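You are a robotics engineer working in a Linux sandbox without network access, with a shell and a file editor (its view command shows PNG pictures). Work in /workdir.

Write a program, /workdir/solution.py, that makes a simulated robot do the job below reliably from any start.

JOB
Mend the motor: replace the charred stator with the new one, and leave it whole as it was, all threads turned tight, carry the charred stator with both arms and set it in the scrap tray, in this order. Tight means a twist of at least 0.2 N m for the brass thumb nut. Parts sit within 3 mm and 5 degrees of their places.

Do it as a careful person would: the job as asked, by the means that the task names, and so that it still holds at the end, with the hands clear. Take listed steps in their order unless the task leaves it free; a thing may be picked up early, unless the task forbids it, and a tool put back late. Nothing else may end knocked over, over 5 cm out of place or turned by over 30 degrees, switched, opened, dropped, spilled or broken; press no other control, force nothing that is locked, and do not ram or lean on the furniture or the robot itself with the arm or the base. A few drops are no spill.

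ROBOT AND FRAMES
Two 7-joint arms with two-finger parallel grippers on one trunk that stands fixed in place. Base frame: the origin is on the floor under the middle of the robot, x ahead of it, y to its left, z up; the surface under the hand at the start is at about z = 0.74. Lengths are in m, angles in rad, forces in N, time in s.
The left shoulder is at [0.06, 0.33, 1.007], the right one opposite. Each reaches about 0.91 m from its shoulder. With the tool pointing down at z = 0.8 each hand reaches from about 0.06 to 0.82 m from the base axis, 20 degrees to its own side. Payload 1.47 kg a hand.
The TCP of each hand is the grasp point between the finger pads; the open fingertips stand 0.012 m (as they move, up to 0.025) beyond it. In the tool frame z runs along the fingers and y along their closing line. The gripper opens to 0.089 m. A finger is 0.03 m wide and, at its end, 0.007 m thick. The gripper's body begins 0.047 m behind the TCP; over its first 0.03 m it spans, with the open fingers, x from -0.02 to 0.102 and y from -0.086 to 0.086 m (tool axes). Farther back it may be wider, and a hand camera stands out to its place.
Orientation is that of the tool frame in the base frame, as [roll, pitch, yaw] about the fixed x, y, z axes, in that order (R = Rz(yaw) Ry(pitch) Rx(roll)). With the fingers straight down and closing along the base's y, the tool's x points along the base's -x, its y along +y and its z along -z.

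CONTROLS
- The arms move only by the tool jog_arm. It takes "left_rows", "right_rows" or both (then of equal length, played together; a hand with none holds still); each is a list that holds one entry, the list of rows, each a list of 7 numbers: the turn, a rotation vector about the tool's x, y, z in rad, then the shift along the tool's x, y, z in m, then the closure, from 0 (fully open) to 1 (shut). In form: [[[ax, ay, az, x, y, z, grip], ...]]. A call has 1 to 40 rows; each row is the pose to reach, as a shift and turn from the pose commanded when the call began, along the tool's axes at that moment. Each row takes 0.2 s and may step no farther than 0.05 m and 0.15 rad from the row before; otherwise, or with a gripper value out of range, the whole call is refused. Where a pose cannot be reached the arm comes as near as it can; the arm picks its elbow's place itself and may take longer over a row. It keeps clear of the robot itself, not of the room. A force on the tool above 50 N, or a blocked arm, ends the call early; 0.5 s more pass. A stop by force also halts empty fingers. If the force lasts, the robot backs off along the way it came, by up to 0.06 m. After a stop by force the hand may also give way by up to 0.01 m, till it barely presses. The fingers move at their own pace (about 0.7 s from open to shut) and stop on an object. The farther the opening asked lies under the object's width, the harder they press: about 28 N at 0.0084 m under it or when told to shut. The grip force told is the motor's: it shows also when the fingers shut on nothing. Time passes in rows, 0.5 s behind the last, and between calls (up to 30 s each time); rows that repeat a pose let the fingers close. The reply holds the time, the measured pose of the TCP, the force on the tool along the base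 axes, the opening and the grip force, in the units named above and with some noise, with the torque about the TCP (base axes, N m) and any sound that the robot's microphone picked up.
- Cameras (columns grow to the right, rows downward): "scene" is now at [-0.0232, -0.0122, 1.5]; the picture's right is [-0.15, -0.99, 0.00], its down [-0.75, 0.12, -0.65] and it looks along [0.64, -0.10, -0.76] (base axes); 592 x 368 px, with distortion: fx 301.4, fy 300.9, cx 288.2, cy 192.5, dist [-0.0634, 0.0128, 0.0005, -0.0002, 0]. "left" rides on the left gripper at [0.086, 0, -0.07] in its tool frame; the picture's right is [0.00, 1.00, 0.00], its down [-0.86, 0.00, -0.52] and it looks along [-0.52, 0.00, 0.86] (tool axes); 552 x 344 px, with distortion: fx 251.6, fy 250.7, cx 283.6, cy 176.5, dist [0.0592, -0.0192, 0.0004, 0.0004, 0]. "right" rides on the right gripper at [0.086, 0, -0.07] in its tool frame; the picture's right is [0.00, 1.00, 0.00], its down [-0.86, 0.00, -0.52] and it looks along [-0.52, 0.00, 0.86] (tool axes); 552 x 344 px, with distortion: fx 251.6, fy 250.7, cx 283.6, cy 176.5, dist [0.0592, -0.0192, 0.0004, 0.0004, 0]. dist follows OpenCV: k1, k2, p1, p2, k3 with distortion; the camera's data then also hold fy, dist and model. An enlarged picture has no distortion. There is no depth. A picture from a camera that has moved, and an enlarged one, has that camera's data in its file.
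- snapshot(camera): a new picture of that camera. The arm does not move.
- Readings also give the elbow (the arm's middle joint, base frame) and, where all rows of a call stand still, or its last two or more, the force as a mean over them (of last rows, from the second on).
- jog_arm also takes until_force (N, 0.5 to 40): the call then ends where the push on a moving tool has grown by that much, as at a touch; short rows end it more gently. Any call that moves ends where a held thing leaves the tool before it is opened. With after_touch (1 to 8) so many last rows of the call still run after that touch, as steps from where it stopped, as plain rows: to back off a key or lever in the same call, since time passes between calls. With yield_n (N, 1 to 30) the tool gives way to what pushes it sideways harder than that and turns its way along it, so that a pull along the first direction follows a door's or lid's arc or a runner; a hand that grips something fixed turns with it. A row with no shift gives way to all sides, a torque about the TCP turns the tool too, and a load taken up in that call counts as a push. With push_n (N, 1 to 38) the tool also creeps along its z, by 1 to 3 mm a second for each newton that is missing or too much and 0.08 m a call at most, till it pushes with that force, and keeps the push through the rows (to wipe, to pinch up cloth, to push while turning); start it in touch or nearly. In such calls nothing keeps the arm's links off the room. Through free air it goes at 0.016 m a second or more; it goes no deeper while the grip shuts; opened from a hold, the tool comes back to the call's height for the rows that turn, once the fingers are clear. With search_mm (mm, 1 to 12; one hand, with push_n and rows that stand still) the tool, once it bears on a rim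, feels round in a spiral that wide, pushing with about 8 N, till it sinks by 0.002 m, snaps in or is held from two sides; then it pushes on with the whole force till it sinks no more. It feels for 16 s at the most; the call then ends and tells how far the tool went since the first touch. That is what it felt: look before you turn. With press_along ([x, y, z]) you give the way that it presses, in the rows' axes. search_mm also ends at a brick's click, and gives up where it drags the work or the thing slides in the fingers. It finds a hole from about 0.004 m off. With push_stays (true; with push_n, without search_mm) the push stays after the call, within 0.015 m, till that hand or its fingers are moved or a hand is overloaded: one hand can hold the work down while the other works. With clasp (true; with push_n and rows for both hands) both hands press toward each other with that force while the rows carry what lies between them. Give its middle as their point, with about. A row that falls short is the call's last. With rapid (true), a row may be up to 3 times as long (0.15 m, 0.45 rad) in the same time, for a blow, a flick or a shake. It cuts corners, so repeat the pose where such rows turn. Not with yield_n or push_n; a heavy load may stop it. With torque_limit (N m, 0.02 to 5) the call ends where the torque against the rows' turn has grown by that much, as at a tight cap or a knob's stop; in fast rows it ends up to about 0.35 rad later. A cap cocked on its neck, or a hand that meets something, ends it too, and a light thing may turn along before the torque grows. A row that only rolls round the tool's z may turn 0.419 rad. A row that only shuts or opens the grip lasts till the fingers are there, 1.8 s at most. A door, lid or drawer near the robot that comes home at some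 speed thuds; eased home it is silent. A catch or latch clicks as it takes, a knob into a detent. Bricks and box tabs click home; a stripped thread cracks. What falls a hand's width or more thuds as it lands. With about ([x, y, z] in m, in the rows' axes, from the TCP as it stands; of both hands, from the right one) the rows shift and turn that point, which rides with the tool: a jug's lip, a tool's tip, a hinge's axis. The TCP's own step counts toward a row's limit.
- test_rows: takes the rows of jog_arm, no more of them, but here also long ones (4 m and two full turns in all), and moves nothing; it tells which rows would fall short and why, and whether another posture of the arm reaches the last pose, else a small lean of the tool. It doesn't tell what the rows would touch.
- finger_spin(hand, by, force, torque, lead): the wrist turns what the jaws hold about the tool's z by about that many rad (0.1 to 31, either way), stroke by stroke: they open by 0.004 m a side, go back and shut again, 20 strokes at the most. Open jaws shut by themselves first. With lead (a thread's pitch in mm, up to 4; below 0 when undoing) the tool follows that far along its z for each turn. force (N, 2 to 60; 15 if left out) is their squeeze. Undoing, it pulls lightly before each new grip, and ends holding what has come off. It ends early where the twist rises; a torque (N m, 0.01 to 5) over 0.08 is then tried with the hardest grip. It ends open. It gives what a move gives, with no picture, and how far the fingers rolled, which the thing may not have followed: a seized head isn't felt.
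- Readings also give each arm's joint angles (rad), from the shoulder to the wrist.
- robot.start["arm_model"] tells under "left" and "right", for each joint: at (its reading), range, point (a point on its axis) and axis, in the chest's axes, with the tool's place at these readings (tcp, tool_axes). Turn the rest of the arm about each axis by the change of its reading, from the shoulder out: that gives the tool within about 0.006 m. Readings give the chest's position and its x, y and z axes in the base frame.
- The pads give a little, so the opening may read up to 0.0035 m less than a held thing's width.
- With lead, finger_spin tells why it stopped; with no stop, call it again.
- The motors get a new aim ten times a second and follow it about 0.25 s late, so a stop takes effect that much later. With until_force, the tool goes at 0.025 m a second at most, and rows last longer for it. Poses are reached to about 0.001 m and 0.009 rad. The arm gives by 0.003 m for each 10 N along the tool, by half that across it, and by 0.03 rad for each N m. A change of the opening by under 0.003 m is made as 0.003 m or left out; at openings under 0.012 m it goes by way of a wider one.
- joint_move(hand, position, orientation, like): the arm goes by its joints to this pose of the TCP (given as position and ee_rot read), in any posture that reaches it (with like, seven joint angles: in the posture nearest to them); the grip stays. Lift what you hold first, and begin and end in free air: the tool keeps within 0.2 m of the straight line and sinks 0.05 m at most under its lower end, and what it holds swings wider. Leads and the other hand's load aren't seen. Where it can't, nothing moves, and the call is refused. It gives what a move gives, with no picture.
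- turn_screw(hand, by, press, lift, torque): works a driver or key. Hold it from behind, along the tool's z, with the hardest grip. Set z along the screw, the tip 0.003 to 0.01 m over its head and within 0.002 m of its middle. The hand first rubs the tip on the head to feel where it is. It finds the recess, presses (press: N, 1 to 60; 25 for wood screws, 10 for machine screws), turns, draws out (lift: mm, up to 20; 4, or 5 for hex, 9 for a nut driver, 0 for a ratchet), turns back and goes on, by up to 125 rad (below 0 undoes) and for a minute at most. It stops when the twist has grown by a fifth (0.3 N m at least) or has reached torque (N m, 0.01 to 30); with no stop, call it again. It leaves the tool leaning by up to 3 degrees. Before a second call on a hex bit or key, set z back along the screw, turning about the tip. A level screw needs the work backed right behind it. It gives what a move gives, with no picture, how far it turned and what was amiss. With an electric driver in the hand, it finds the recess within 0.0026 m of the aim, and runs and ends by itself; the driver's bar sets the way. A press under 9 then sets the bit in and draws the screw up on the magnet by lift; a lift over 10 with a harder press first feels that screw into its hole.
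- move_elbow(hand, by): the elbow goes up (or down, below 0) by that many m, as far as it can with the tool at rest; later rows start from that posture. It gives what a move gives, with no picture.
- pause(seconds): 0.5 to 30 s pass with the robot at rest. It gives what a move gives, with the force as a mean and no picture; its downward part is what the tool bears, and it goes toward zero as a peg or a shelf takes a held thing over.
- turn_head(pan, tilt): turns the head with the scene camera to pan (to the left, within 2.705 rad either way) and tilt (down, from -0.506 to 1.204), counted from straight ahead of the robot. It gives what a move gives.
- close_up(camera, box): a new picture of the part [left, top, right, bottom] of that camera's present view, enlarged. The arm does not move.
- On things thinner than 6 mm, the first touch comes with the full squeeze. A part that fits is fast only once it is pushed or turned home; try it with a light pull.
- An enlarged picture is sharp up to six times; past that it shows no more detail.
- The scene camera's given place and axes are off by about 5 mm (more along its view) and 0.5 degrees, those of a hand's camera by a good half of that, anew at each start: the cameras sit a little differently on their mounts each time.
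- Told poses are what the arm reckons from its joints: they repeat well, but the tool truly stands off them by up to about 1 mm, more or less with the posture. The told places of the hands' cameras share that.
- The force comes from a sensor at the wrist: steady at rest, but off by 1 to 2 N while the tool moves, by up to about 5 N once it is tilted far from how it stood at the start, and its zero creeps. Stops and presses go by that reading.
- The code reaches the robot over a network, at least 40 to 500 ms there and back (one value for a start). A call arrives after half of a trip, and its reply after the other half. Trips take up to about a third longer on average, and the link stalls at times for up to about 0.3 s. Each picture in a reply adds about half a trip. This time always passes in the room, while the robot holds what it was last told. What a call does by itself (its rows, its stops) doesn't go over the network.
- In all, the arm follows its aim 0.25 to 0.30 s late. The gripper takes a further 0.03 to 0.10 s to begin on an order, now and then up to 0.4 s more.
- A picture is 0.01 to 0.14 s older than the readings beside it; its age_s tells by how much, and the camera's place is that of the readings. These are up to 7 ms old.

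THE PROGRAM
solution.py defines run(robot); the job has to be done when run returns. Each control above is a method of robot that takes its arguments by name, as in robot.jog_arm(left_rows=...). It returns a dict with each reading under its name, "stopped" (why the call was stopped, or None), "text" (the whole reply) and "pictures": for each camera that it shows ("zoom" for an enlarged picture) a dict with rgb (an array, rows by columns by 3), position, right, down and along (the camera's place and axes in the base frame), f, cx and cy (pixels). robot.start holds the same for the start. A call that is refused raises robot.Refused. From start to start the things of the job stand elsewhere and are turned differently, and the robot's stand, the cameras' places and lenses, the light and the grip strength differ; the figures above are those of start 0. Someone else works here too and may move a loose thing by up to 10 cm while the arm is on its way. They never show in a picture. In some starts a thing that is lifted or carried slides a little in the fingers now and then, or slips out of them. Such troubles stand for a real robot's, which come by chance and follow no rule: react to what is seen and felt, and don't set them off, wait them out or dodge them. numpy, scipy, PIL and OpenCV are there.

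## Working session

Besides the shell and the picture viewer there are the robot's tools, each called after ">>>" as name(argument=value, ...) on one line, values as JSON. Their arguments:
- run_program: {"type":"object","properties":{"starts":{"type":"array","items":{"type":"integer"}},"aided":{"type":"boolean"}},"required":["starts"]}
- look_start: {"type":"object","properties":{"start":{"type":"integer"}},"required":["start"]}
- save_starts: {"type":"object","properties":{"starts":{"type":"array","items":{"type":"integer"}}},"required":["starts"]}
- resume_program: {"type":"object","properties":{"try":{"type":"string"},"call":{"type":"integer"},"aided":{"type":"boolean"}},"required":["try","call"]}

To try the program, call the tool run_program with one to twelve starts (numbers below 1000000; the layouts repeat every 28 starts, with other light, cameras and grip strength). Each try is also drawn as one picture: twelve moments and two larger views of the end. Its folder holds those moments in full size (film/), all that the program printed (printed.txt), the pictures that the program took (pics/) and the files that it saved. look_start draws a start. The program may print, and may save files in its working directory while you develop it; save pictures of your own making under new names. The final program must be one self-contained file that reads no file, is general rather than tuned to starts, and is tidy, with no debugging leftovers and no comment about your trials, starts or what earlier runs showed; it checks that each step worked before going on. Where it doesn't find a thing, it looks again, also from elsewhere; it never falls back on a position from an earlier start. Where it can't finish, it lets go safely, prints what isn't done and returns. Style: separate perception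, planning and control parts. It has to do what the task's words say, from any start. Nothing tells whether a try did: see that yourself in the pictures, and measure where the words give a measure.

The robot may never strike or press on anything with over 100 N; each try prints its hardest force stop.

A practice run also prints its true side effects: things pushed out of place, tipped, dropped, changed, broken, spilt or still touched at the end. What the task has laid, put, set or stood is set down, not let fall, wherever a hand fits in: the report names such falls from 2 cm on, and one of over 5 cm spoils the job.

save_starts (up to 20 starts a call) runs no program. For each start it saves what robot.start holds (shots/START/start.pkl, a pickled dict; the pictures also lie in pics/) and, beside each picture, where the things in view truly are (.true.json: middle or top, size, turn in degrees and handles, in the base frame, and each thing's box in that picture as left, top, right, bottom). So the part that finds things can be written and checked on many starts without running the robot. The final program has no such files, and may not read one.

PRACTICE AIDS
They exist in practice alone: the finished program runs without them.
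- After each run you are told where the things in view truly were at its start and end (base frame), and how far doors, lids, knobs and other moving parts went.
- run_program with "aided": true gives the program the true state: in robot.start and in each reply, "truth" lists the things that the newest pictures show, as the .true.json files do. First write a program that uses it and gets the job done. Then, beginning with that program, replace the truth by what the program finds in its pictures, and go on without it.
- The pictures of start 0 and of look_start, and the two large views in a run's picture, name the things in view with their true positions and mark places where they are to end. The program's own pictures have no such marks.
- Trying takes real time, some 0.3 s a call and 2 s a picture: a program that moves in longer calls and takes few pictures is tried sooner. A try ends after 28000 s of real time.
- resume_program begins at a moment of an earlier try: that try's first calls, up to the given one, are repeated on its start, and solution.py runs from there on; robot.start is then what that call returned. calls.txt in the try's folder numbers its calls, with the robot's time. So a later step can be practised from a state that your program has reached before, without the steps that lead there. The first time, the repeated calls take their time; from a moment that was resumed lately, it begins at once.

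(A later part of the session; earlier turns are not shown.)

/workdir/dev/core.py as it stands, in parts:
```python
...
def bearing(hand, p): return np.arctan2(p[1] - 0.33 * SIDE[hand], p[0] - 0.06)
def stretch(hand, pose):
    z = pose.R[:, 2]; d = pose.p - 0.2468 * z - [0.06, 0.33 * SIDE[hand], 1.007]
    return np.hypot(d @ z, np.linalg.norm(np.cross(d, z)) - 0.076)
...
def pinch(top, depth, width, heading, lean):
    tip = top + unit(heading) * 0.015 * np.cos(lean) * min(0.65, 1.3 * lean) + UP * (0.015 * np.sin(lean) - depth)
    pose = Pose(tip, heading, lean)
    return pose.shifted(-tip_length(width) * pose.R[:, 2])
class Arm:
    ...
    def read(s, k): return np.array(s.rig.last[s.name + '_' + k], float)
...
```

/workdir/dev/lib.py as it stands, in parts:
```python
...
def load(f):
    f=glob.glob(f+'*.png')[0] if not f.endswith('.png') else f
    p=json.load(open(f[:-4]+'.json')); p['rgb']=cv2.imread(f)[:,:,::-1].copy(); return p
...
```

```bash
cd /workdir; ls; ls dev src runs
```

```text
dev
mont.py
pics
runs
shots
solution.py
src
start0
summ.py
dev:
base.py
c1.py
core.py
e1.py
e2.py
e3.py
e4.py
e5.py
e6.py
e7.py
e8.py
e9.py
f1.py
f2.py
f3.py
f4.py
f5.py
f6.py
feas.py
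feas2.py
layouts.pkl
lib.py
t_cal.py
t_hough.py
t_prof.py
t_ring.py
t_survey.py
top.py

runs:
003_start0
004_start7
005_start0
006_start0
007_start0
008_start0
009_start12
010_start12
011_start0
011_start1
011_start2
011_start3
011_start4
011_start5
011_start6
011_start7
011_start8
011_start9
012_start10
012_start13
012_start14
012_start15
012_start17
012_start18
012_start20
012_start23
012_start24
012_start27
013_start7
014_start7
015_start7
016_start7
017_start7
018_start0
019_start35
019_start63
019_start7

src:
00_head.py
10_see.py
```

```bash
cd /workdir; cat dev/core.py; cat src/00_head.py
```

```text
import numpy as np, cv2, pickle
from scipy.spatial.transform import Rotation as Rot
UP = np.array([0.0, 0.0, 1.0])
FLIP = np.diag([1.0, -1.0, -1.0])
SIDE = {"left": 1, "right": -1}
def unit(a): return np.array([np.cos(a), np.sin(a), 0.0])
def wrap(a): return (a + np.pi) % (2 * np.pi) - np.pi
class Pose:
    def __init__(self, p, heading=0.0, lean=0.0, roll=0.0):
        self.p, self.heading, self.lean, self.roll = np.array(p, float), heading, lean, roll
        self.R = Rot.from_euler("ZY", [heading, -lean]).as_matrix() @ FLIP @ Rot.from_euler("z", roll).as_matrix()
    def shifted(self, d): return Pose(self.p + d, self.heading, self.lean, self.roll)
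    def rolled(self, roll): return Pose(self.p, self.heading, self.lean, roll)
    def blend(self, o, t):
        a = np.array([self.heading, self.lean, self.roll]); b = np.array([o.heading, o.lean, o.roll])
        return Pose(self.p + t * (o.p - self.p), *(a + t * (b - a)))
def bearing(hand, p): return np.arctan2(p[1] - 0.33 * SIDE[hand], p[0] - 0.06)
def stretch(hand, pose):
    z = pose.R[:, 2]; d = pose.p - 0.2468 * z - [0.06, 0.33 * SIDE[hand], 1.007]
    return np.hypot(d @ z, np.linalg.norm(np.cross(d, z)) - 0.076)
def tip_length(w): return np.interp(w, [0.025, 0.045, 0.06, 0.089], [0.025, 0.0235, 0.021, 0.0123])
def pinch(top, depth, width, heading, lean):
    tip = top + unit(heading) * 0.015 * np.cos(lean) * min(0.65, 1.3 * lean) + UP * (0.015 * np.sin(lean) - depth)
    pose = Pose(tip, heading, lean)
    return pose.shifted(-tip_length(width) * pose.R[:, 2])
class Arm:
    def __init__(s, rig, name):
        s.rig, s.name = rig, name
        s.width = 0.0 if s.read('grip_force') > 3 else s.read('gripper_width')
        s.adopt()
    def read(s, k): return np.array(s.rig.last[s.name + '_' + k], float)
    @property
    def p(s): return s.read('position')
    @property
    def R(s): return Rot.from_euler('xyz', s.read('ee_rot')).as_matrix()
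    @property
    def force(s): return np.array(s.rig.last.get(s.name + '_mean force', s.read('force')), float)
    def adopt(s):
        R = s.R; s.base = (s.p, R)
        guess = bearing(s.name, s.p) + SIDE[s.name] * s.read('joint angles')[6]
        h = guess + wrap(np.arctan2(R[0, 1], -R[1, 1]) - guess)
        s.aim = Pose(s.p, h, np.arcsin(R[:, 2] @ unit(h)))
    def rows(s, path):
        p0, R0 = s.base; out = []; prev = np.zeros(3)
        for pose, w in path:
            v = Rot.from_matrix(R0.T @ pose.R).as_rotvec(); a = np.linalg.norm(v)
            if a > 1e-6:
                v = min((v * (1 + k * 2 * np.pi / a) for k in (-1, 0, 1)), key=lambda u: np.linalg.norm(u - prev))
            prev = v
            out.append([float(x) for x in (*v, *(R0.T @ (pose.p - p0)), np.clip(1 - w / 0.089, 0, 1))])
        return out
    def play(s, path, **kw): return s.rig.play({s: path}, **kw)
    def line(s, goal, step=0.04, turn=0.13, width=None):
        w = s.width if width is None else width
        a = s.aim
        ang = abs(goal.heading - a.heading) + abs(goal.lean - a.lean) + abs(goal.roll - a.roll)
        n = int(max(1, np.ceil(np.linalg.norm(goal.p - a.p) / step), np.ceil(ang / turn)))
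        return [(a.blend(goal, k / n), w) for k in range(1, n + 1)]
    def go(s, goal, step=0.04, width=None, hold=0, **kw):
        path = s.line(goal, step, width=width)
        return s.play(path + path[-1:] * hold, **kw)
    def by(s, d, step=0.02, **kw): return s.go(s.aim.shifted(np.array(d, float)), step, **kw)
    def jaws(s, w, hold=0): return s.play([(s.aim, w)] * (1 + hold))
    def rest(s, n=3): return s.play([(s.aim, s.width)] * n)
    def settle(s, n=3, tol=0.0003):
        for _ in range(n):
            e = s.p - s.aim.p; r = Rot.from_matrix(s.R @ s.aim.R.T).as_rotvec()
            if np.abs(e).max() < tol and np.abs(r).max() < 0.005: break
            s.base = (s.base[0] + 0.6 * e, Rot.from_rotvec(0.6 * r).as_matrix() @ s.base[1])
            s.rest(1)
    def show(s, tag=''):
        r = Rot.from_matrix(s.R @ s.aim.R.T).as_rotvec()
        f = lambda v, k=1, d=1: ' '.join(f'{x*k:.{d}f}' for x in v)
        print(tag, s.name[0], f"t{s.rig.last['t']:.0f} p", f(s.p, 1000), 'e', f(s.p - s.aim.p, 1000), 'r', f(r, 1000, 0), 'F', f(s.force), 'M', f(s.read('moment'), 1, 2),
              f"w {s.read('gripper_width')*1000:.1f} g {s.read('grip_force'):.0f} J7 {s.read('joint angles')[6]:.2f}", (s.rig.last['stopped'] or '')[:70], s.rig.last.get('sound', ''))
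class Rig:
    def __init__(s, robot):
        s.robot = robot; s.last = robot.start
        if 'left_position' not in s.last: s.last = robot.pause(seconds=0.5)
        s.left, s.right = Arm(s, 'left'), Arm(s, 'right')
    def play(s, paths, **kw):
        n = max(len(p) for p in paths.values())
        paths = {a: p + p[-1:] * (n - len(p)) for a, p in paths.items()}
        for k in range(0, n, 40):
            part = {a: p[k:k + 40] for a, p in paths.items()}
            s.last = s.robot.jog_arm(**{a.name + '_rows': [a.rows(p)] for a, p in part.items()}, **kw)
            for a, p in part.items():
                a.aim, a.width = p[-1]; a.base = (a.aim.p, a.aim.R)
                if s.last['stopped']: a.adopt()
            if s.last['stopped']: break
        return s.last['stopped']
def truth(g, cam, key=''):
    r = g.robot.snapshot(camera=cam)
    print('   T', [(t['name'][:8], t.get('centre', t.get('top')), t.get('yaw'), t.get('tilt')) for t in r['truth'] if key in t['name']])
    return r
"""Mend the fan motor: swap its charred stator for the new one and scrap the charred one.

The file has four parts: perception (pictures to places), planning (places to poses), control
(poses to robot calls) and the job, which runs the steps in their order and checks each one.
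Lengths are in m, angles in rad, forces in N; places are in the robot's base frame.
"""
from dataclasses import dataclass

import cv2
import numpy as np
from scipy.optimize import least_squares
from scipy.spatial.transform import Rotation

UP = np.array([0.0, 0.0, 1.0])

# Sizes of the things; heights are above the floor where a name ends in _Z.
TABLE_Z = 0.74
MOTOR_RADIUS = 0.098
RIM_Z, FLANGE_Z, STUD_Z, NUT_Z, HUB_Z, SHAFT_Z = 0.793, 0.797, 0.811, 0.825, 0.829, 0.865
STUD_CIRCLE = 0.088
STATOR_RADIUS, SHAFT_LENGTH, BLOCK_LIFT = 0.076, 0.12, 0.014
TRAY_HALF, TRAY_RIM_Z, TRAY_FLOOR_Z = 0.11, 0.775, 0.744


class Trouble(Exception):
    """A step that could not be done."""


def unit(angle):
    """The level unit vector with this bearing."""
    return np.array([np.cos(angle), np.sin(angle), 0.0])


def wrap(angle, period=2 * np.pi):
    return (angle + period / 2) % period - period / 2


def at_height(point, z):
    return np.array([point[0], point[1], z])


def apart(a, b):
    """The level distance between two points."""
    return float(np.hypot(a[0] - b[0], a[1] - b[1]))
```

```bash
cd /workdir; cat src/10_see.py; cat dev/lib.py
```

```text
# ------------------------------------------------------------------------------------------------
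# Perception
# ------------------------------------------------------------------------------------------------

# Tones (log brightness, redness, yellowness) less those of the table's wood, and their spreads.
MAROON = (-0.43, 0.34, -0.165), (0.35, 0.14, 0.10)
ZINC = (-0.22, -0.19, -0.25), (0.30, 0.08, 0.08)
WINDINGS = (-0.90, 0.00, -0.15), (0.50, 0.30, 0.25)
WOOD = (0.0, 0.0, 0.0), (0.35, 0.08, 0.08)

# Round things as level circles: radius, height above the thing's top, and whether the picture
# turns brighter (1), darker (-1) or either (0) outward across the circle.
SHAFT_END = ((0.0045, 0.0, 1), (0.0075, 0.0, 0))
NUT = ((0.0030, 0.0, 1), (0.0120, 0.0, 0))
BEARING = ((0.0075, 0.0, 0), (0.0105, 0.0, 0), (0.0150, 0.0, 0), (0.0170, 0.0, 0))
COVER = ((MOTOR_RADIUS, FLANGE_Z - HUB_Z, 0), (0.0225, 0.0, 0))
HOUSING = ((MOTOR_RADIUS, 0.0, 0),)
STATOR = ((STATOR_RADIUS, -0.08, 0),)


class View:
    """A picture with its camera; mount corrects the told place (3) and axes (3) of the camera."""

    def __init__(self, picture, mount=np.zeros(6)):
        self.picture = picture
        told = np.array([picture["right"], picture["down"], picture["along"]], float).T
        self.position = np.array(picture["position"], float) + told @ mount[:3]
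        self.axes = told @ Rotation.from_rotvec(mount[3:]).as_matrix()

    def project(self, points):
        local = (np.asarray(points) - self.position) @ self.axes
        depth = np.maximum(local[..., 2], 1e-3)
        x, y = np.clip(local[..., 0] / depth, -1.6, 1.6), np.clip(local[..., 1] / depth, -1.6, 1.6)
        k1, k2, p1, p2, k3 = self.picture.get("dist", (0, 0, 0, 0, 0))
        r2 = x * x + y * y
        k = 1 + r2 * (k1 + r2 * (k2 + r2 * k3))
        u = x * k + 2 * p1 * x * y + p2 * (r2 + 2 * x * x)
        v = y * k + p1 * (r2 + 2 * y * y) + 2 * p2 * x * y
        f = self.picture["f"]
        return np.stack([f * u + self.picture["cx"],
                         self.picture.get("fy", f) * v + self.picture["cy"]], -1)

    def shows(self, points, margin=2):
        pixels = self.project(points)
        size = np.array(self.picture["rgb"].shape[1::-1])
        return np.all((pixels >= margin) & (pixels <= size - 1 - margin), -1)

    def colours(self, points):
        """The colours at a two-dimensional array of points."""
        pixels = self.project(points).astype(np.float32)
        rgb = np.asarray(self.picture["rgb"], np.float32)
        return np.maximum(cv2.remap(rgb, pixels, None, cv2.INTER_CUBIC, None, cv2.BORDER_REPLICATE), 0)

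    def tones(self, points):
        logs = np.log(self.colours(points) + 4)
        return np.stack([logs.mean(-1), logs[..., 0] - logs[..., 1], logs[..., 1] - logs[..., 2]], -1)

    def pixel_size(self, point):
        return float((point - self.position) @ self.axes[:, 2]) / self.picture["f"]


def level_grid(centre, half, step):
    """A square of level points round the centre; its first index runs along x."""
    ticks = np.arange(-int(half / step), int(half / step) + 1) * step
    return centre + np.stack(np.broadcast_arrays(ticks[:, None], ticks[None, :], 0.0), -1)


def mean_under(image, kernel):
    kernel = np.asarray(kernel, np.float32)
    return cv2.filter2D(image.astype(np.float32), -1, kernel / np.abs(kernel).sum(),
                        borderType=cv2.BORDER_CONSTANT)


def likeness(tones, wood, kind):
    return np.exp(-0.5 * (((tones - wood - kind[0]) / kind[1]) ** 2).sum(-1))


def peak(score):
    return np.unravel_index(np.argmax(score), score.shape)


class Survey:
    """The table as the head sees it, good to about a centimetre."""

    STEP = 0.004

    def __init__(self, view):
        self.view = view
        self.grid = level_grid(np.array([0.65, -0.05, TABLE_Z]), 0.8, self.STEP)
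        self.shown = view.shows(self.grid) & (np.abs(self.grid[..., 0] - 0.68) < 0.36)
        self.tones = view.tones(self.grid)
        tones = self.tones[self.shown & (np.abs(self.grid[..., 1]) < 0.5)]
        tones = tones[tones[:, 2] > np.median(tones[:, 2])]
        self.wood = np.median(tones[tones[:, 0] > np.median(tones[:, 0])], 0)
        self.bare = likeness(self.tones, self.wood, WOOD) * self.shown
        self.around = level_grid(np.zeros(3), 0.2, self.STEP)

    def _layer(self, z, kind):
        return likeness(self.view.tones(self.grid + (z - TABLE_Z) * UP), self.wood, kind) * self.shown

    def _disc(self, z, kind, radius, allowed=True):
        """The best disc of this kind that has bare wood before and beside it."""
        distance = np.linalg.norm(self.around, axis=-1)
        before = (np.abs(distance - radius - 0.03) < 0.015) & (self.around[..., 0] < 0)
        score = (mean_under(self._layer(z, kind), distance < radius)
                 * np.sqrt(np.maximum(mean_under(self.bare, before), 0)) * allowed)
        best = peak(score)
        return self.grid[best].copy() if score[best] > 0.25 else None

    def motor(self):
        return self._disc(0.80, MAROON, MOTOR_RADIUS)

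    def stator(self, others):
        """A stator that stands free, apart from the other things."""
        allowed = np.all([np.linalg.norm((self.grid - o)[..., :2], axis=-1) > 0.14 for o in others], 0)
        return self._disc(0.79, WINDINGS, STATOR_RADIUS, allowed)

    def tray(self):
        """The tray's middle and yaw; the cover may lie in it."""
        zinc, inside = self._layer(0.76, ZINC), self._layer(0.76, MAROON)
        found = []
        for yaw in np.radians(np.arange(-45, 45, 5)):
            size = np.maximum(np.abs(self.around @ unit(yaw)), np.abs(self.around @ unit(yaw + np.pi / 2)))
            score = (mean_under(zinc, size < TRAY_HALF)
                     + 0.7 * mean_under(inside, np.linalg.norm(self.around, axis=-1) < MOTOR_RADIUS))
            corners = (size < TRAY_HALF) & (np.linalg.norm(self.around, axis=-1) > TRAY_HALF)
            score *= mean_under(zinc, corners) * mean_under(self.bare, np.abs(size - TRAY_HALF - 0.02) < 0.01)
            found.append((score.max(), yaw, self.grid[peak(score)].copy()))
        score, yaw, middle = max(found, key=lambda f: f[0])
        return (middle, yaw) if score > 0.05 else None

    def front_edge(self, motor):
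        """How far the table reaches from the motor's middle toward the robot."""
        reach = np.arange(MOTOR_RADIUS + 0.04, 0.4, 0.002)
        across = np.linspace(-0.3, 0.3, 61)
        points = motor + np.stack(np.broadcast_arrays(-reach[:, None], across[None, :], 0.0), -1)
        brightness = np.percentile(self.view.tones(points)[..., 0], 70, axis=1)
        darker = np.flatnonzero(brightness < np.maximum.accumulate(brightness) - 0.16)
        return reach[darker[0] if len(darker) else -1]


def ring_scores(view, rings, grid, step):
    """For each point of a level grid, how well the rings round it lie on edges (up to 1)."""
    middle = grid[len(grid) // 2, len(grid) // 2]
    faint = 0.02 * step / view.pixel_size(middle)
    total = 0.0
    for radius, rise, sign in rings:
        pad = int(radius / step) + 3
        plane = level_grid(middle + rise * UP, (len(grid) // 2 + pad + 0.5) * step, step)
        tones = cv2.GaussianBlur(view.tones(plane), (0, 0), 0.8) * view.shows(plane)[..., None]
        gx, gy = np.gradient(tones, axis=(0, 1)) * cv2.erode(view.shows(plane).astype(np.uint8), None)[..., None]
        offsets = level_grid(np.zeros(3), (pad + 0.5) * step, step)
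        band = np.maximum(1 - np.abs(np.linalg.norm(offsets, axis=-1) - radius) / step, 0)
        angle = np.arctan2(offsets[..., 1], offsets[..., 0])
        if sign:
            size = sign * np.sqrt(gx[..., 0] ** 2 + gy[..., 0] ** 2 + 4 * faint ** 2)
            parts = (gx[..., 0] / size, np.cos(angle)), (gy[..., 0] / size, np.sin(angle))
        else:
            size = (gx ** 2 + gy ** 2).sum(-1) + faint ** 2
            parts = (((gx ** 2 - gy ** 2).sum(-1) / size, np.cos(2 * angle)),
                     (2 * (gx * gy).sum(-1) / size, np.sin(2 * angle)))
        for field, wave in parts:
            total = total + mean_under(field, band * wave)[pad:-pad, pad:-pad] * np.abs(band * wave).sum() / band.sum()
    return total / len(rings)


def edge_offsets(view, points, normals, sign, width):
    """How far along each normal the nearest strong edge lies, and how strong it is."""
    ticks = np.linspace(-width, width, 25)
    samples = points[:, None] + ticks[None, :, None] * normals[:, None]
    slope = np.gradient(cv2.GaussianBlur(view.colours(samples), (7, 1), 1.5), axis=1)
    strength = np.maximum(sign * slope.mean(-1), 0) if sign else np.linalg.norm(slope, axis=-1) / 1.7
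    best = np.argmax(strength * np.exp(-(ticks / width) ** 2), 1)
    top = strength[np.arange(len(points)), best]
    near = np.maximum(strength - 0.6 * top[:, None], 0) * (np.abs(np.arange(25) - best[:, None]) <= 5) + 1e-9
    return near @ ticks / near.sum(1), top / (top + 1.5) * view.shows(points, 4)


def robust_solve(matrix, values, weights, priors, scale):
    """Least squares that drops outliers; priors are the spreads of the unknowns about zero."""
    trust = weights
    for _ in range(6):
        normal = matrix.T @ (matrix * trust[:, None]) + np.diag((scale / np.asarray(priors)) ** 2)
        solution = np.linalg.solve(normal, matrix.T @ (values * trust))
        trust = weights / (1 + ((values - matrix @ solution) / scale) ** 2) ** 2
    return solution


def fit_rings(view, rings, centre, z_spread=1e-5):
    """Move the centre till the rings lie on the picture's edges to a fraction of a pixel."""
    centre = np.array(centre, float)
    for _ in range(3):
        pixel, rows, values, weights = view.pixel_size(centre), [], [], []
        for index, (radius, rise, sign) in enumerate(rings):
            count = int(np.clip(2 * np.pi * radius / pixel, 36, 240))
            normals = np.array([unit(a) for a in np.arange(count) * 2 * np.pi / count])
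            points = centre + rise * UP + radius * normals
            offsets, strength = edge_offsets(view, points, normals, sign, min(3 * pixel, 0.7 * radius))
            rays = points - view.position
            rows.append(np.c_[normals[:, :2], -(rays * normals).sum(1) / rays[:, 2],
                              np.tile(np.eye(len(rings))[index], (count, 1))])
            values.append(offsets)
            weights.append(strength)
        centre += robust_solve(np.vstack(rows), np.concatenate(values), np.concatenate(weights),
                               [0.01, 0.01, z_spread] + [0.0002] * len(rings), 0.5 * pixel)[:3]
    return centre


def find_rings(view, rings, guess, span, least=0.3):
    """The top's centre of a round thing within span of the guess, or None."""
    if not view.shows(guess, -150):
        return None
    step = max(0.7 * view.pixel_size(guess), min(r[0] for r in rings) / 60)
    grid = level_grid(guess, span, step)
    scores = ring_scores(view, rings, grid, step)
    best = peak(scores)
    SCORES.append(float(scores[best]))
    return fit_rings(view, rings, grid[best]) if scores[best] > least else None
SCORES=[]
import pickle,glob,json,sys,time
exec(open('src/00_head.py').read()); exec(open('src/10_see.py').read())
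np.set_printoptions(precision=4,suppress=True,linewidth=200)
def load(f):
    f=glob.glob(f+'*.png')[0] if not f.endswith('.png') else f
    p=json.load(open(f[:-4]+'.json')); p['rgb']=cv2.imread(f)[:,:,::-1].copy(); return p
def draw(view,rings,c,half=0.02,size=200):
    step=2*half/size
    im=view.colours(level_grid(np.array(c,float),half+1e-6,step))[:size,:size,::-1].clip(0,255).astype(np.uint8).copy()
    for r,dz,s in rings:
        for a in np.arange(0,6.28,0.2):
            X=c+dz*UP+r*unit(a); d=X-view.position; Y=view.position+d*(c[2]-view.position[2])/d[2]
            i,j=np.round((Y-c)[:2]/step+size/2).astype(int)
            if 0<=i<size and 0<=j<size: im[i,j]=(0,255,0)
    return im
def sheet(ims,cols,out='pics/a.png'):
    ims=list(ims)
    while len(ims)%cols: ims.append(np.zeros_like(ims[0]))
    cv2.imwrite(out,np.vstack([np.hstack(ims[k:k+cols]) for k in range(0,len(ims),cols)]))
```

```bash
cd /workdir; cat dev/f6.py; for d in runs/019*; do echo $d; cat $d/printed.txt | cut -c1-220; done; cat dev/feas2.py; nproc; cat start0/pics/000_scene.true.json 2>/dev/null | head -50
```

```text
def run(robot):
    g=Rig(robot); a=g.right
    n=np.array([t['centre'] for t in robot.start['truth'] if t['name']=='new stator'][0]); top=np.r_[n[:2],0.874]; az=bearing('right',top)
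    g.play({a:a.line(Pose([0.5,-0.3,1.0],0.3)),g.left:g.left.line(Pose([0.42,0.36,1.0],0.0))})
    P=lambda dz=0:pinch(top+dz*UP,0.038,0.015,az,0.15)
    a.go(P(0.06),width=0.035); a.go(P(),0.02); a.settle(); a.jaws(0); a.rest(); a.show('grip')
    a.go(P(0.012),0.003); a.rest(); a.show('up'); truth(g,'right','new')
    robot.pause(seconds=8); truth(g,'right','new')
    a.go(P(0.05),0.02); a.go(P(0.012),0.02); a.show('shaken'); truth(g,'right','new')
    a.go(P(-0.003),0.003,until_force=12); a.show('down'); a.jaws(0.035)
    g.left.jaws(0); g.left.show()
runs/019_start35
grip r t12 p 647.1 -247.6 863.0 e -0.1 -0.5 0.0 r -4 1 1 F -0.2 -0.8 0.1 M 0.00 0.00 0.01 w 14.8 g 28 J7 0.12  
up r t17 p 647.3 -247.6 875.3 e 0.1 -0.5 0.3 r -3 7 1 F -0.2 -0.1 -16.7 M 0.02 0.00 0.00 w 14.8 g 28 J7 0.11  
   T [('new stat', [0.648, -0.248, 0.826], -72.0, 0)]
   T [('new stat', [0.648, -0.248, 0.826], -72.0, 0)]
shaken r t29 p 647.6 -247.1 875.7 e 0.4 0.0 0.7 r -3 7 1 F -0.3 -0.1 -16.7 M 0.02 -0.02 0.01 w 14.8 g 28 J7 0.10  
   T [('new stat', [0.648, -0.247, 0.826], -72.0, 0)]
down r t32 p 648.5 -247.7 864.0 e 1.3 -0.6 4.0 r -2 5 1 F -1.5 -0.4 -12.4 M 0.04 -0.02 0.01 w 14.8 g 28 J7 0.11  
 l t36 p 420.2 359.8 999.4 e 0.2 -0.2 -0.6 r -2 -2 -2 F 0.1 -0.4 -0.6 M 0.06 0.01 0.01 w 0.0 g 23 J7 0.11  
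runs/019_start63
grip r t12 p 647.5 -248.6 863.0 e 0.3 -0.5 0.0 r 1 -2 -2 F 2.7 -0.3 -0.0 M -0.02 -0.03 -0.05 w 14.9 g 28 J7 -0.15  
up r t15 p 646.5 -248.1 868.8 e -0.7 0.0 -6.2 r -1 5 -1 F -0.6 0.2 -15.2 M 0.01 0.00 0.00 w 14.9 g 28 J7 -0.14  
   T [('new stat', [0.646, -0.247, 0.814], -71.0, 0)]
   T [('new stat', [0.646, -0.247, 0.814], -71.0, 0)]
shaken r t26 p 649.4 -249.1 901.1 e 0.0 0.0 0.0 r -1 -0 0 F 0.3 0.4 0.1 M -0.04 0.06 -0.01 w 0.0 g 23 J7 -0.13 stopped in row 2 (right hand): the held thing left the tool; the comma 
   T [('new stat', [0.644, -0.247, 0.814], -71.0, 0)]
down r t28 p 648.8 -248.1 899.9 e 0.0 0.0 0.0 r 2 0 -0 F 0.0 0.0 0.0 M 0.00 -0.01 0.00 w 0.0 g 23 J7 -0.13 stopped in row 5 (right hand): the force on the tool changed by as muc 
 l t30 p 420.1 360.3 999.8 e 0.1 0.3 -0.2 r 0 2 -3 F -0.4 0.2 -0.0 M -0.04 -0.08 0.01 w 0.0 g 22 J7 0.17  
runs/019_start7
grip r t13 p 647.0 -247.7 862.1 e -0.2 -0.6 -0.9 r 4 -6 1 F -2.1 -0.6 0.2 M -0.02 0.07 -0.01 w 14.9 g 21 J7 -0.29  
up r t16 p 647.3 -247.2 870.3 e 0.1 -0.1 -4.7 r 4 -1 1 F -0.6 0.6 -12.6 M -0.01 0.00 -0.01 w 14.9 g 21 J7 -0.28  
   T [('new stat', [0.647, -0.247, 0.814], -71.0, 0)]
   T [('new stat', [0.647, -0.247, 0.814], -71.0, 0)]
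shaken r t27 p 648.8 -247.6 900.1 e 1.6 -0.5 25.1 r 0 -5 -0 F -16.5 -1.1 38.6 M -0.15 0.71 -0.03 w 0.0 g 15 J7 -0.26  
   T [('new stat', [0.647, -0.25, 0.814], -71.0, 0)]
down r t29 p 649.5 -247.6 900.1 e 0.0 0.0 0.0 r 0 0 0 F -2.9 0.0 4.2 M 0.02 0.13 0.00 w 0.0 g 17 J7 -0.26 stopped in row 4 (right hand): the force on the tool passed its limit  
 l t32 p 419.9 359.8 999.8 e -0.1 -0.2 -0.2 r -2 2 -5 F -0.0 -0.1 -0.3 M 0.00 0.01 -0.01 w 0.0 g 16 J7 -0.03  
exec(open('dev/feas.py').read().split("if __name__")[0])
def pairs(G,zs):
    best=np.full(len(G),9.0); arg=np.zeros(len(G))
    for psi in np.radians(np.arange(55,121,5)):
        w=np.zeros(len(G))
        for z in zs:
            for side in (1,-1):
                l=np.radians(45 if side==-1 else 30); d=0.02 if side==-1 else 0.057
                w=np.maximum(w,stretch(side,np.c_[G,np.full(len(G),z-d)],psi+(np.pi if side>0 else 0),l))
        arg[w<best]=np.degrees(psi); best=np.minimum(best,w)
    return best,arg
for s,l in L.items():
    m=np.array(l['m'][:2]); t=np.array(l['t']); n=np.array(l['n'][:2])
    G=np.stack(np.meshgrid(m[0]+np.arange(-0.17,0.0,0.005),m[1]+np.arange(0,0.3,0.005)),-1).reshape(-1,2)
    cP=np.minimum(np.linalg.norm(G-m,axis=1)-0.176,(G[:,0]-m[0]+0.195)-0.015)
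    D=np.stack(np.meshgrid(np.arange(-0.2,0.11,0.01),np.arange(-0.2,0.11,0.01)),-1).reshape(-1,2); T=t[:2]+D
    u=T-[0.06,-0.33]; drop=T-0.015*u/np.linalg.norm(u,axis=1)[:,None]
    st,psi=pairs(drop,(0.864,0.905)); a=np.radians(t[2]); ext=0.11*(abs(np.cos(a))+abs(np.sin(a)))
    R=[]
    for k in np.flatnonzero((st<0.628)&(T[:,0]-ext>m[0]-0.195)):
        tt=np.r_[T[k],t[2]]; cm=traydist(m,tt)-0.10
        c=np.minimum(cP,traydist(G,tt)-0.076); j=c.argmax(); cc=min(c[j],cm)
        R.append((min(cc,0.02)-0.03*np.linalg.norm(D[k]),round(cc,3),np.round(D[k],2),np.round(G[j]-m,3),psi[k]))
    print(s,m,np.round(t,2),max(R,key=lambda r:r[0])[1:])
2
```

View /workdir/start0/pics/000_scene.png

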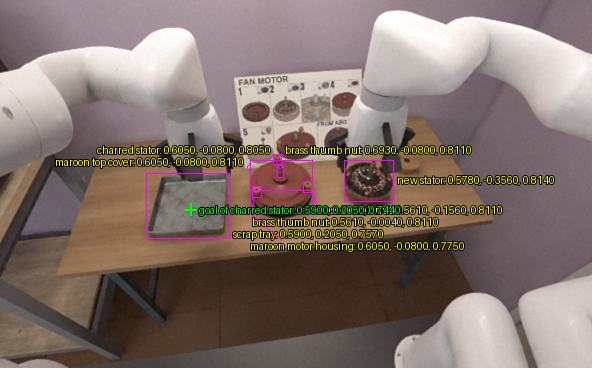

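```bash
cd /workdir; cat dev/feas.py | head -40; python3 - <<'E'
import pickle,numpy as np
exec(open('dev/core.py').read())
L=pickle.load(open('dev/layouts.pkl','rb'))
for s,l in L.items():
    n=np.array(l['n'][:2]); m=np.array(l['m'][:2])
    az=bearing('left',n)
    out=[]
    for lean in (0.8,1.0,1.2,1.4):
        out.append(stretch('left',pinch(np.r_[n,0.874],0.045,0.015,az,lean)))
    print(s,m,np.round(n-m,3),'dL %.3f'%np.hypot(*(n-[0.06,0.33])),'az %.0f'%np.degrees(az),np.round(out,3),'dR %.2f'%np.hypot(*(n-[0.06,-0.33])), np.round(l['t'],2))
E
ls runs/019_start7/pics runs/019_start35/pics
```

```text
import pickle,numpy as np,json,glob
L={}
for s in range(28):
    T=[]
    for f in glob.glob(f'shots/{s}/pics/*.true.json'): T+=json.load(open(f))['things']
    for f in glob.glob(f'runs/01[12]_start{s}/view.pkl'):
        r,z=pickle.load(open(f,'rb')); T+=r['truth']
    g=lambda n:[(*t.get('centre',t.get('top'))[:2],t['yaw']) for t in T if t['name']==n][0]
    L[s]=dict(m=g('maroon top cover'),n=g('new stator'),t=g('scrap'))
pickle.dump(L,open('dev/layouts.pkl','wb'))
def stretch(side,tip,heading,lean):
    z=np.array([np.cos(heading)*np.sin(lean),np.sin(heading)*np.sin(lean),-np.cos(lean)])
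    d=np.asarray(tip)-z*(0.2468+0.025)-[0.06,0.33*side,1.007]
    a=d@z; b=np.linalg.norm(d-a[...,None]*z,axis=-1)
    return np.hypot(a,b-0.076)
def az(side,p): return np.arctan2(p[1]-0.33*side,p[0]-0.06)
def minlean(side,p):
    for l in np.arange(0,1.0,0.05):
        if stretch(side,p,az(side,p),l)<0.625: return round(l,2)
def sweep(side,p,l):
    a=0
    while a<2.8 and max(stretch(side,p,az(side,p)+k*(a+0.05),l) for k in (1,-1))<0.628: a+=0.05
    return round(2*a,2)
def pair(pts):
    best=(9,)
    for up in (1,-1):
      for psi in np.radians(np.arange(60,121,5)):
        w=0
        for p in pts:
            for side in (1,-1):
                l=np.radians(45 if side==up else 30); d=0.02 if side==up else 0.057
                w=max(w,stretch(side,np.array(p)-[0,0,d],psi+(np.pi if side>0 else 0),l))
        best=min(best,(round(float(w),3),up,round(np.degrees(psi))))
    return best
def traydist(P,t):
    a=np.radians(t[2]); d=P-t[:2]; u=np.abs(d@np.array([[np.cos(a),-np.sin(a)],[np.sin(a),np.cos(a)]]))-0.11
    return np.linalg.norm(np.maximum(u,0),axis=-1)
if __name__=='__main__':
  for s,l in L.items():
    m=np.array(l['m'][:2]); t=np.array(l['t']); n=np.array(l['n'][:2])
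0 [ 0.605 -0.08 ] [-0.027 -0.276] dL 0.860 az -53 [0.619 0.601 0.598 0.608] dR 0.52 [  0.59   0.2  -94.  ]
1 [ 0.655 -0.03 ] [-0.113 -0.238] dL 0.768 az -51 [0.528 0.51  0.509 0.517] dR 0.49 [   0.68    0.28 -121.  ]
2 [ 0.655 -0.13 ] [-0.078 -0.218] dL 0.853 az -53 [0.612 0.594 0.591 0.601] dR 0.52 [  0.74   0.14 -95.  ]
3 [ 0.705 -0.13 ] [ 0.013 -0.298] dL 1.004 az -49 [0.763 0.744 0.739 0.75 ] dR 0.67 [   0.77    0.16 -105.  ]
4 [ 0.655 -0.08 ] [-0.012 -0.263] dL 0.890 az -49 [0.65  0.631 0.628 0.639] dR 0.58 [  0.71   0.33 -80.  ]
5 [ 0.655 -0.08 ] [-0.099 -0.246] dL 0.822 az -53 [0.582 0.564 0.562 0.571] dR 0.50 [   0.74    0.29 -104.  ]
6 [ 0.605 -0.13 ] [-0.091 -0.21 ] dL 0.809 az -56 [0.569 0.551 0.549 0.558] dR 0.45 [  0.64   0.24 -71.  ]
7 [ 0.705 -0.03 ] [-0.057 -0.217] dL 0.824 az -44 [0.584 0.565 0.563 0.572] dR 0.59 [   0.73    0.32 -103.  ]
8 [ 0.655 -0.03 ] [-0.051 -0.217] dL 0.793 az -47 [0.553 0.535 0.533 0.541] dR 0.55 [  0.68   0.4  -91.  ]
9 [ 0.705 -0.13 ] [-0.025 -0.25 ] dL 0.943 az -49 [0.702 0.683 0.679 0.691] dR 0.62 [  0.68   0.18 -74.  ]
10 [ 0.705 -0.18 ] [ 0.002 -0.255] dL 1.002 az -50 [0.761 0.742 0.737 0.748] dR 0.66 [  0.79   0.25 -63.  ]
11 [ 0.655 -0.13 ] [-0.045 -0.281] dL 0.923 az -53 [0.682 0.663 0.66  0.671] dR 0.56 [   0.63    0.22 -101.  ]
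12 [0.605 0.02 ] [-0.057 -0.246] dL 0.740 az -49 [0.5   0.482 0.482 0.488] dR 0.50 [   0.61    0.41 -117.  ]
13 [ 0.655 -0.13 ] [-0.037 -0.254] dL 0.906 az -52 [0.666 0.647 0.643 0.654] dR 0.56 [  0.71   0.22 -80.  ]
14 [ 0.655 -0.03 ] [-0.002 -0.209] dL 0.822 az -44 [0.582 0.563 0.561 0.57 ] dR 0.60 [  0.73   0.29 -94.  ]
15 [ 0.705 -0.18 ] [-0.077 -0.289] dL 0.980 az -55 [0.74  0.721 0.716 0.727] dR 0.58 [  0.71   0.23 -58.  ]
16 [ 0.705 -0.08 ] [-0.005 -0.213] dL 0.893 az -44 [0.653 0.634 0.631 0.641] dR 0.64 [   0.67    0.23 -101.  ]
17 [ 0.705 -0.13 ] [ 0.03 -0.22] dL 0.958 az -45 [0.718 0.699 0.694 0.706] dR 0.68 [  0.8    0.17 -72.  ]
18 [ 0.705 -0.08 ] [-0.057 -0.259] dL 0.891 az -49 [0.65  0.632 0.628 0.639] dR 0.59 [  0.74   0.31 -68.  ]
19 [ 0.655 -0.08 ] [-0.107 -0.236] dL 0.810 az -53 [0.569 0.551 0.549 0.558] dR 0.49 [  0.62   0.24 -73.  ]
20 [0.655 0.02 ] [-0.09  -0.274] dL 0.772 az -49 [0.532 0.514 0.513 0.52 ] dR 0.51 [  0.73   0.38 -94.  ]
21 [ 0.705 -0.08 ] [-0.03  -0.206] dL 0.870 az -45 [0.63  0.612 0.609 0.619] dR 0.62 [   0.72    0.22 -105.  ]
22 [ 0.655 -0.03 ] [-0.049 -0.233] dL 0.806 az -47 [0.566 0.548 0.546 0.554] dR 0.55 [   0.64    0.32 -116.  ]
23 [ 0.705 -0.08 ] [-0.101 -0.269] dL 0.870 az -51 [0.63  0.611 0.608 0.618] dR 0.54 [  0.75   0.3  -95.  ]
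24 [ 0.705 -0.18 ] [ 0.029 -0.233] dL 1.003 az -48 [0.763 0.743 0.739 0.749] dR 0.68 [  0.73   0.12 -91.  ]
25 [ 0.605 -0.03 ] [ 0.001 -0.268] dL 0.832 az -49 [0.592 0.574 0.571 0.58 ] dR 0.55 [  0.64   0.29 -74.  ]
26 [ 0.655 -0.03 ] [-0.012 -0.285] dL 0.869 az -48 [0.629 0.611 0.608 0.618] dR 0.58 [   0.65    0.24 -102.  ]
27 [ 0.655 -0.13 ] [ 0.022 -0.295] dL 0.975 az -51 [0.735 0.715 0.711 0.722] dR 0.62 [  0.71   0.22 -89.  ]
runs/019_start35/pics:
000_left.json
000_left.png
000_right.json
000_right.png
000_scene.json
000_scene.png
010_right.json
010_right.png
014_right.json
014_right.png
017_right.json
017_right.png

runs/019_start7/pics:
000_left.json
000_left.png
000_right.json
000_right.png
000_scene.json
000_scene.png
014_right.json
014_right.png
017_right.json
017_right.png
020_right.json
020_right.png
```

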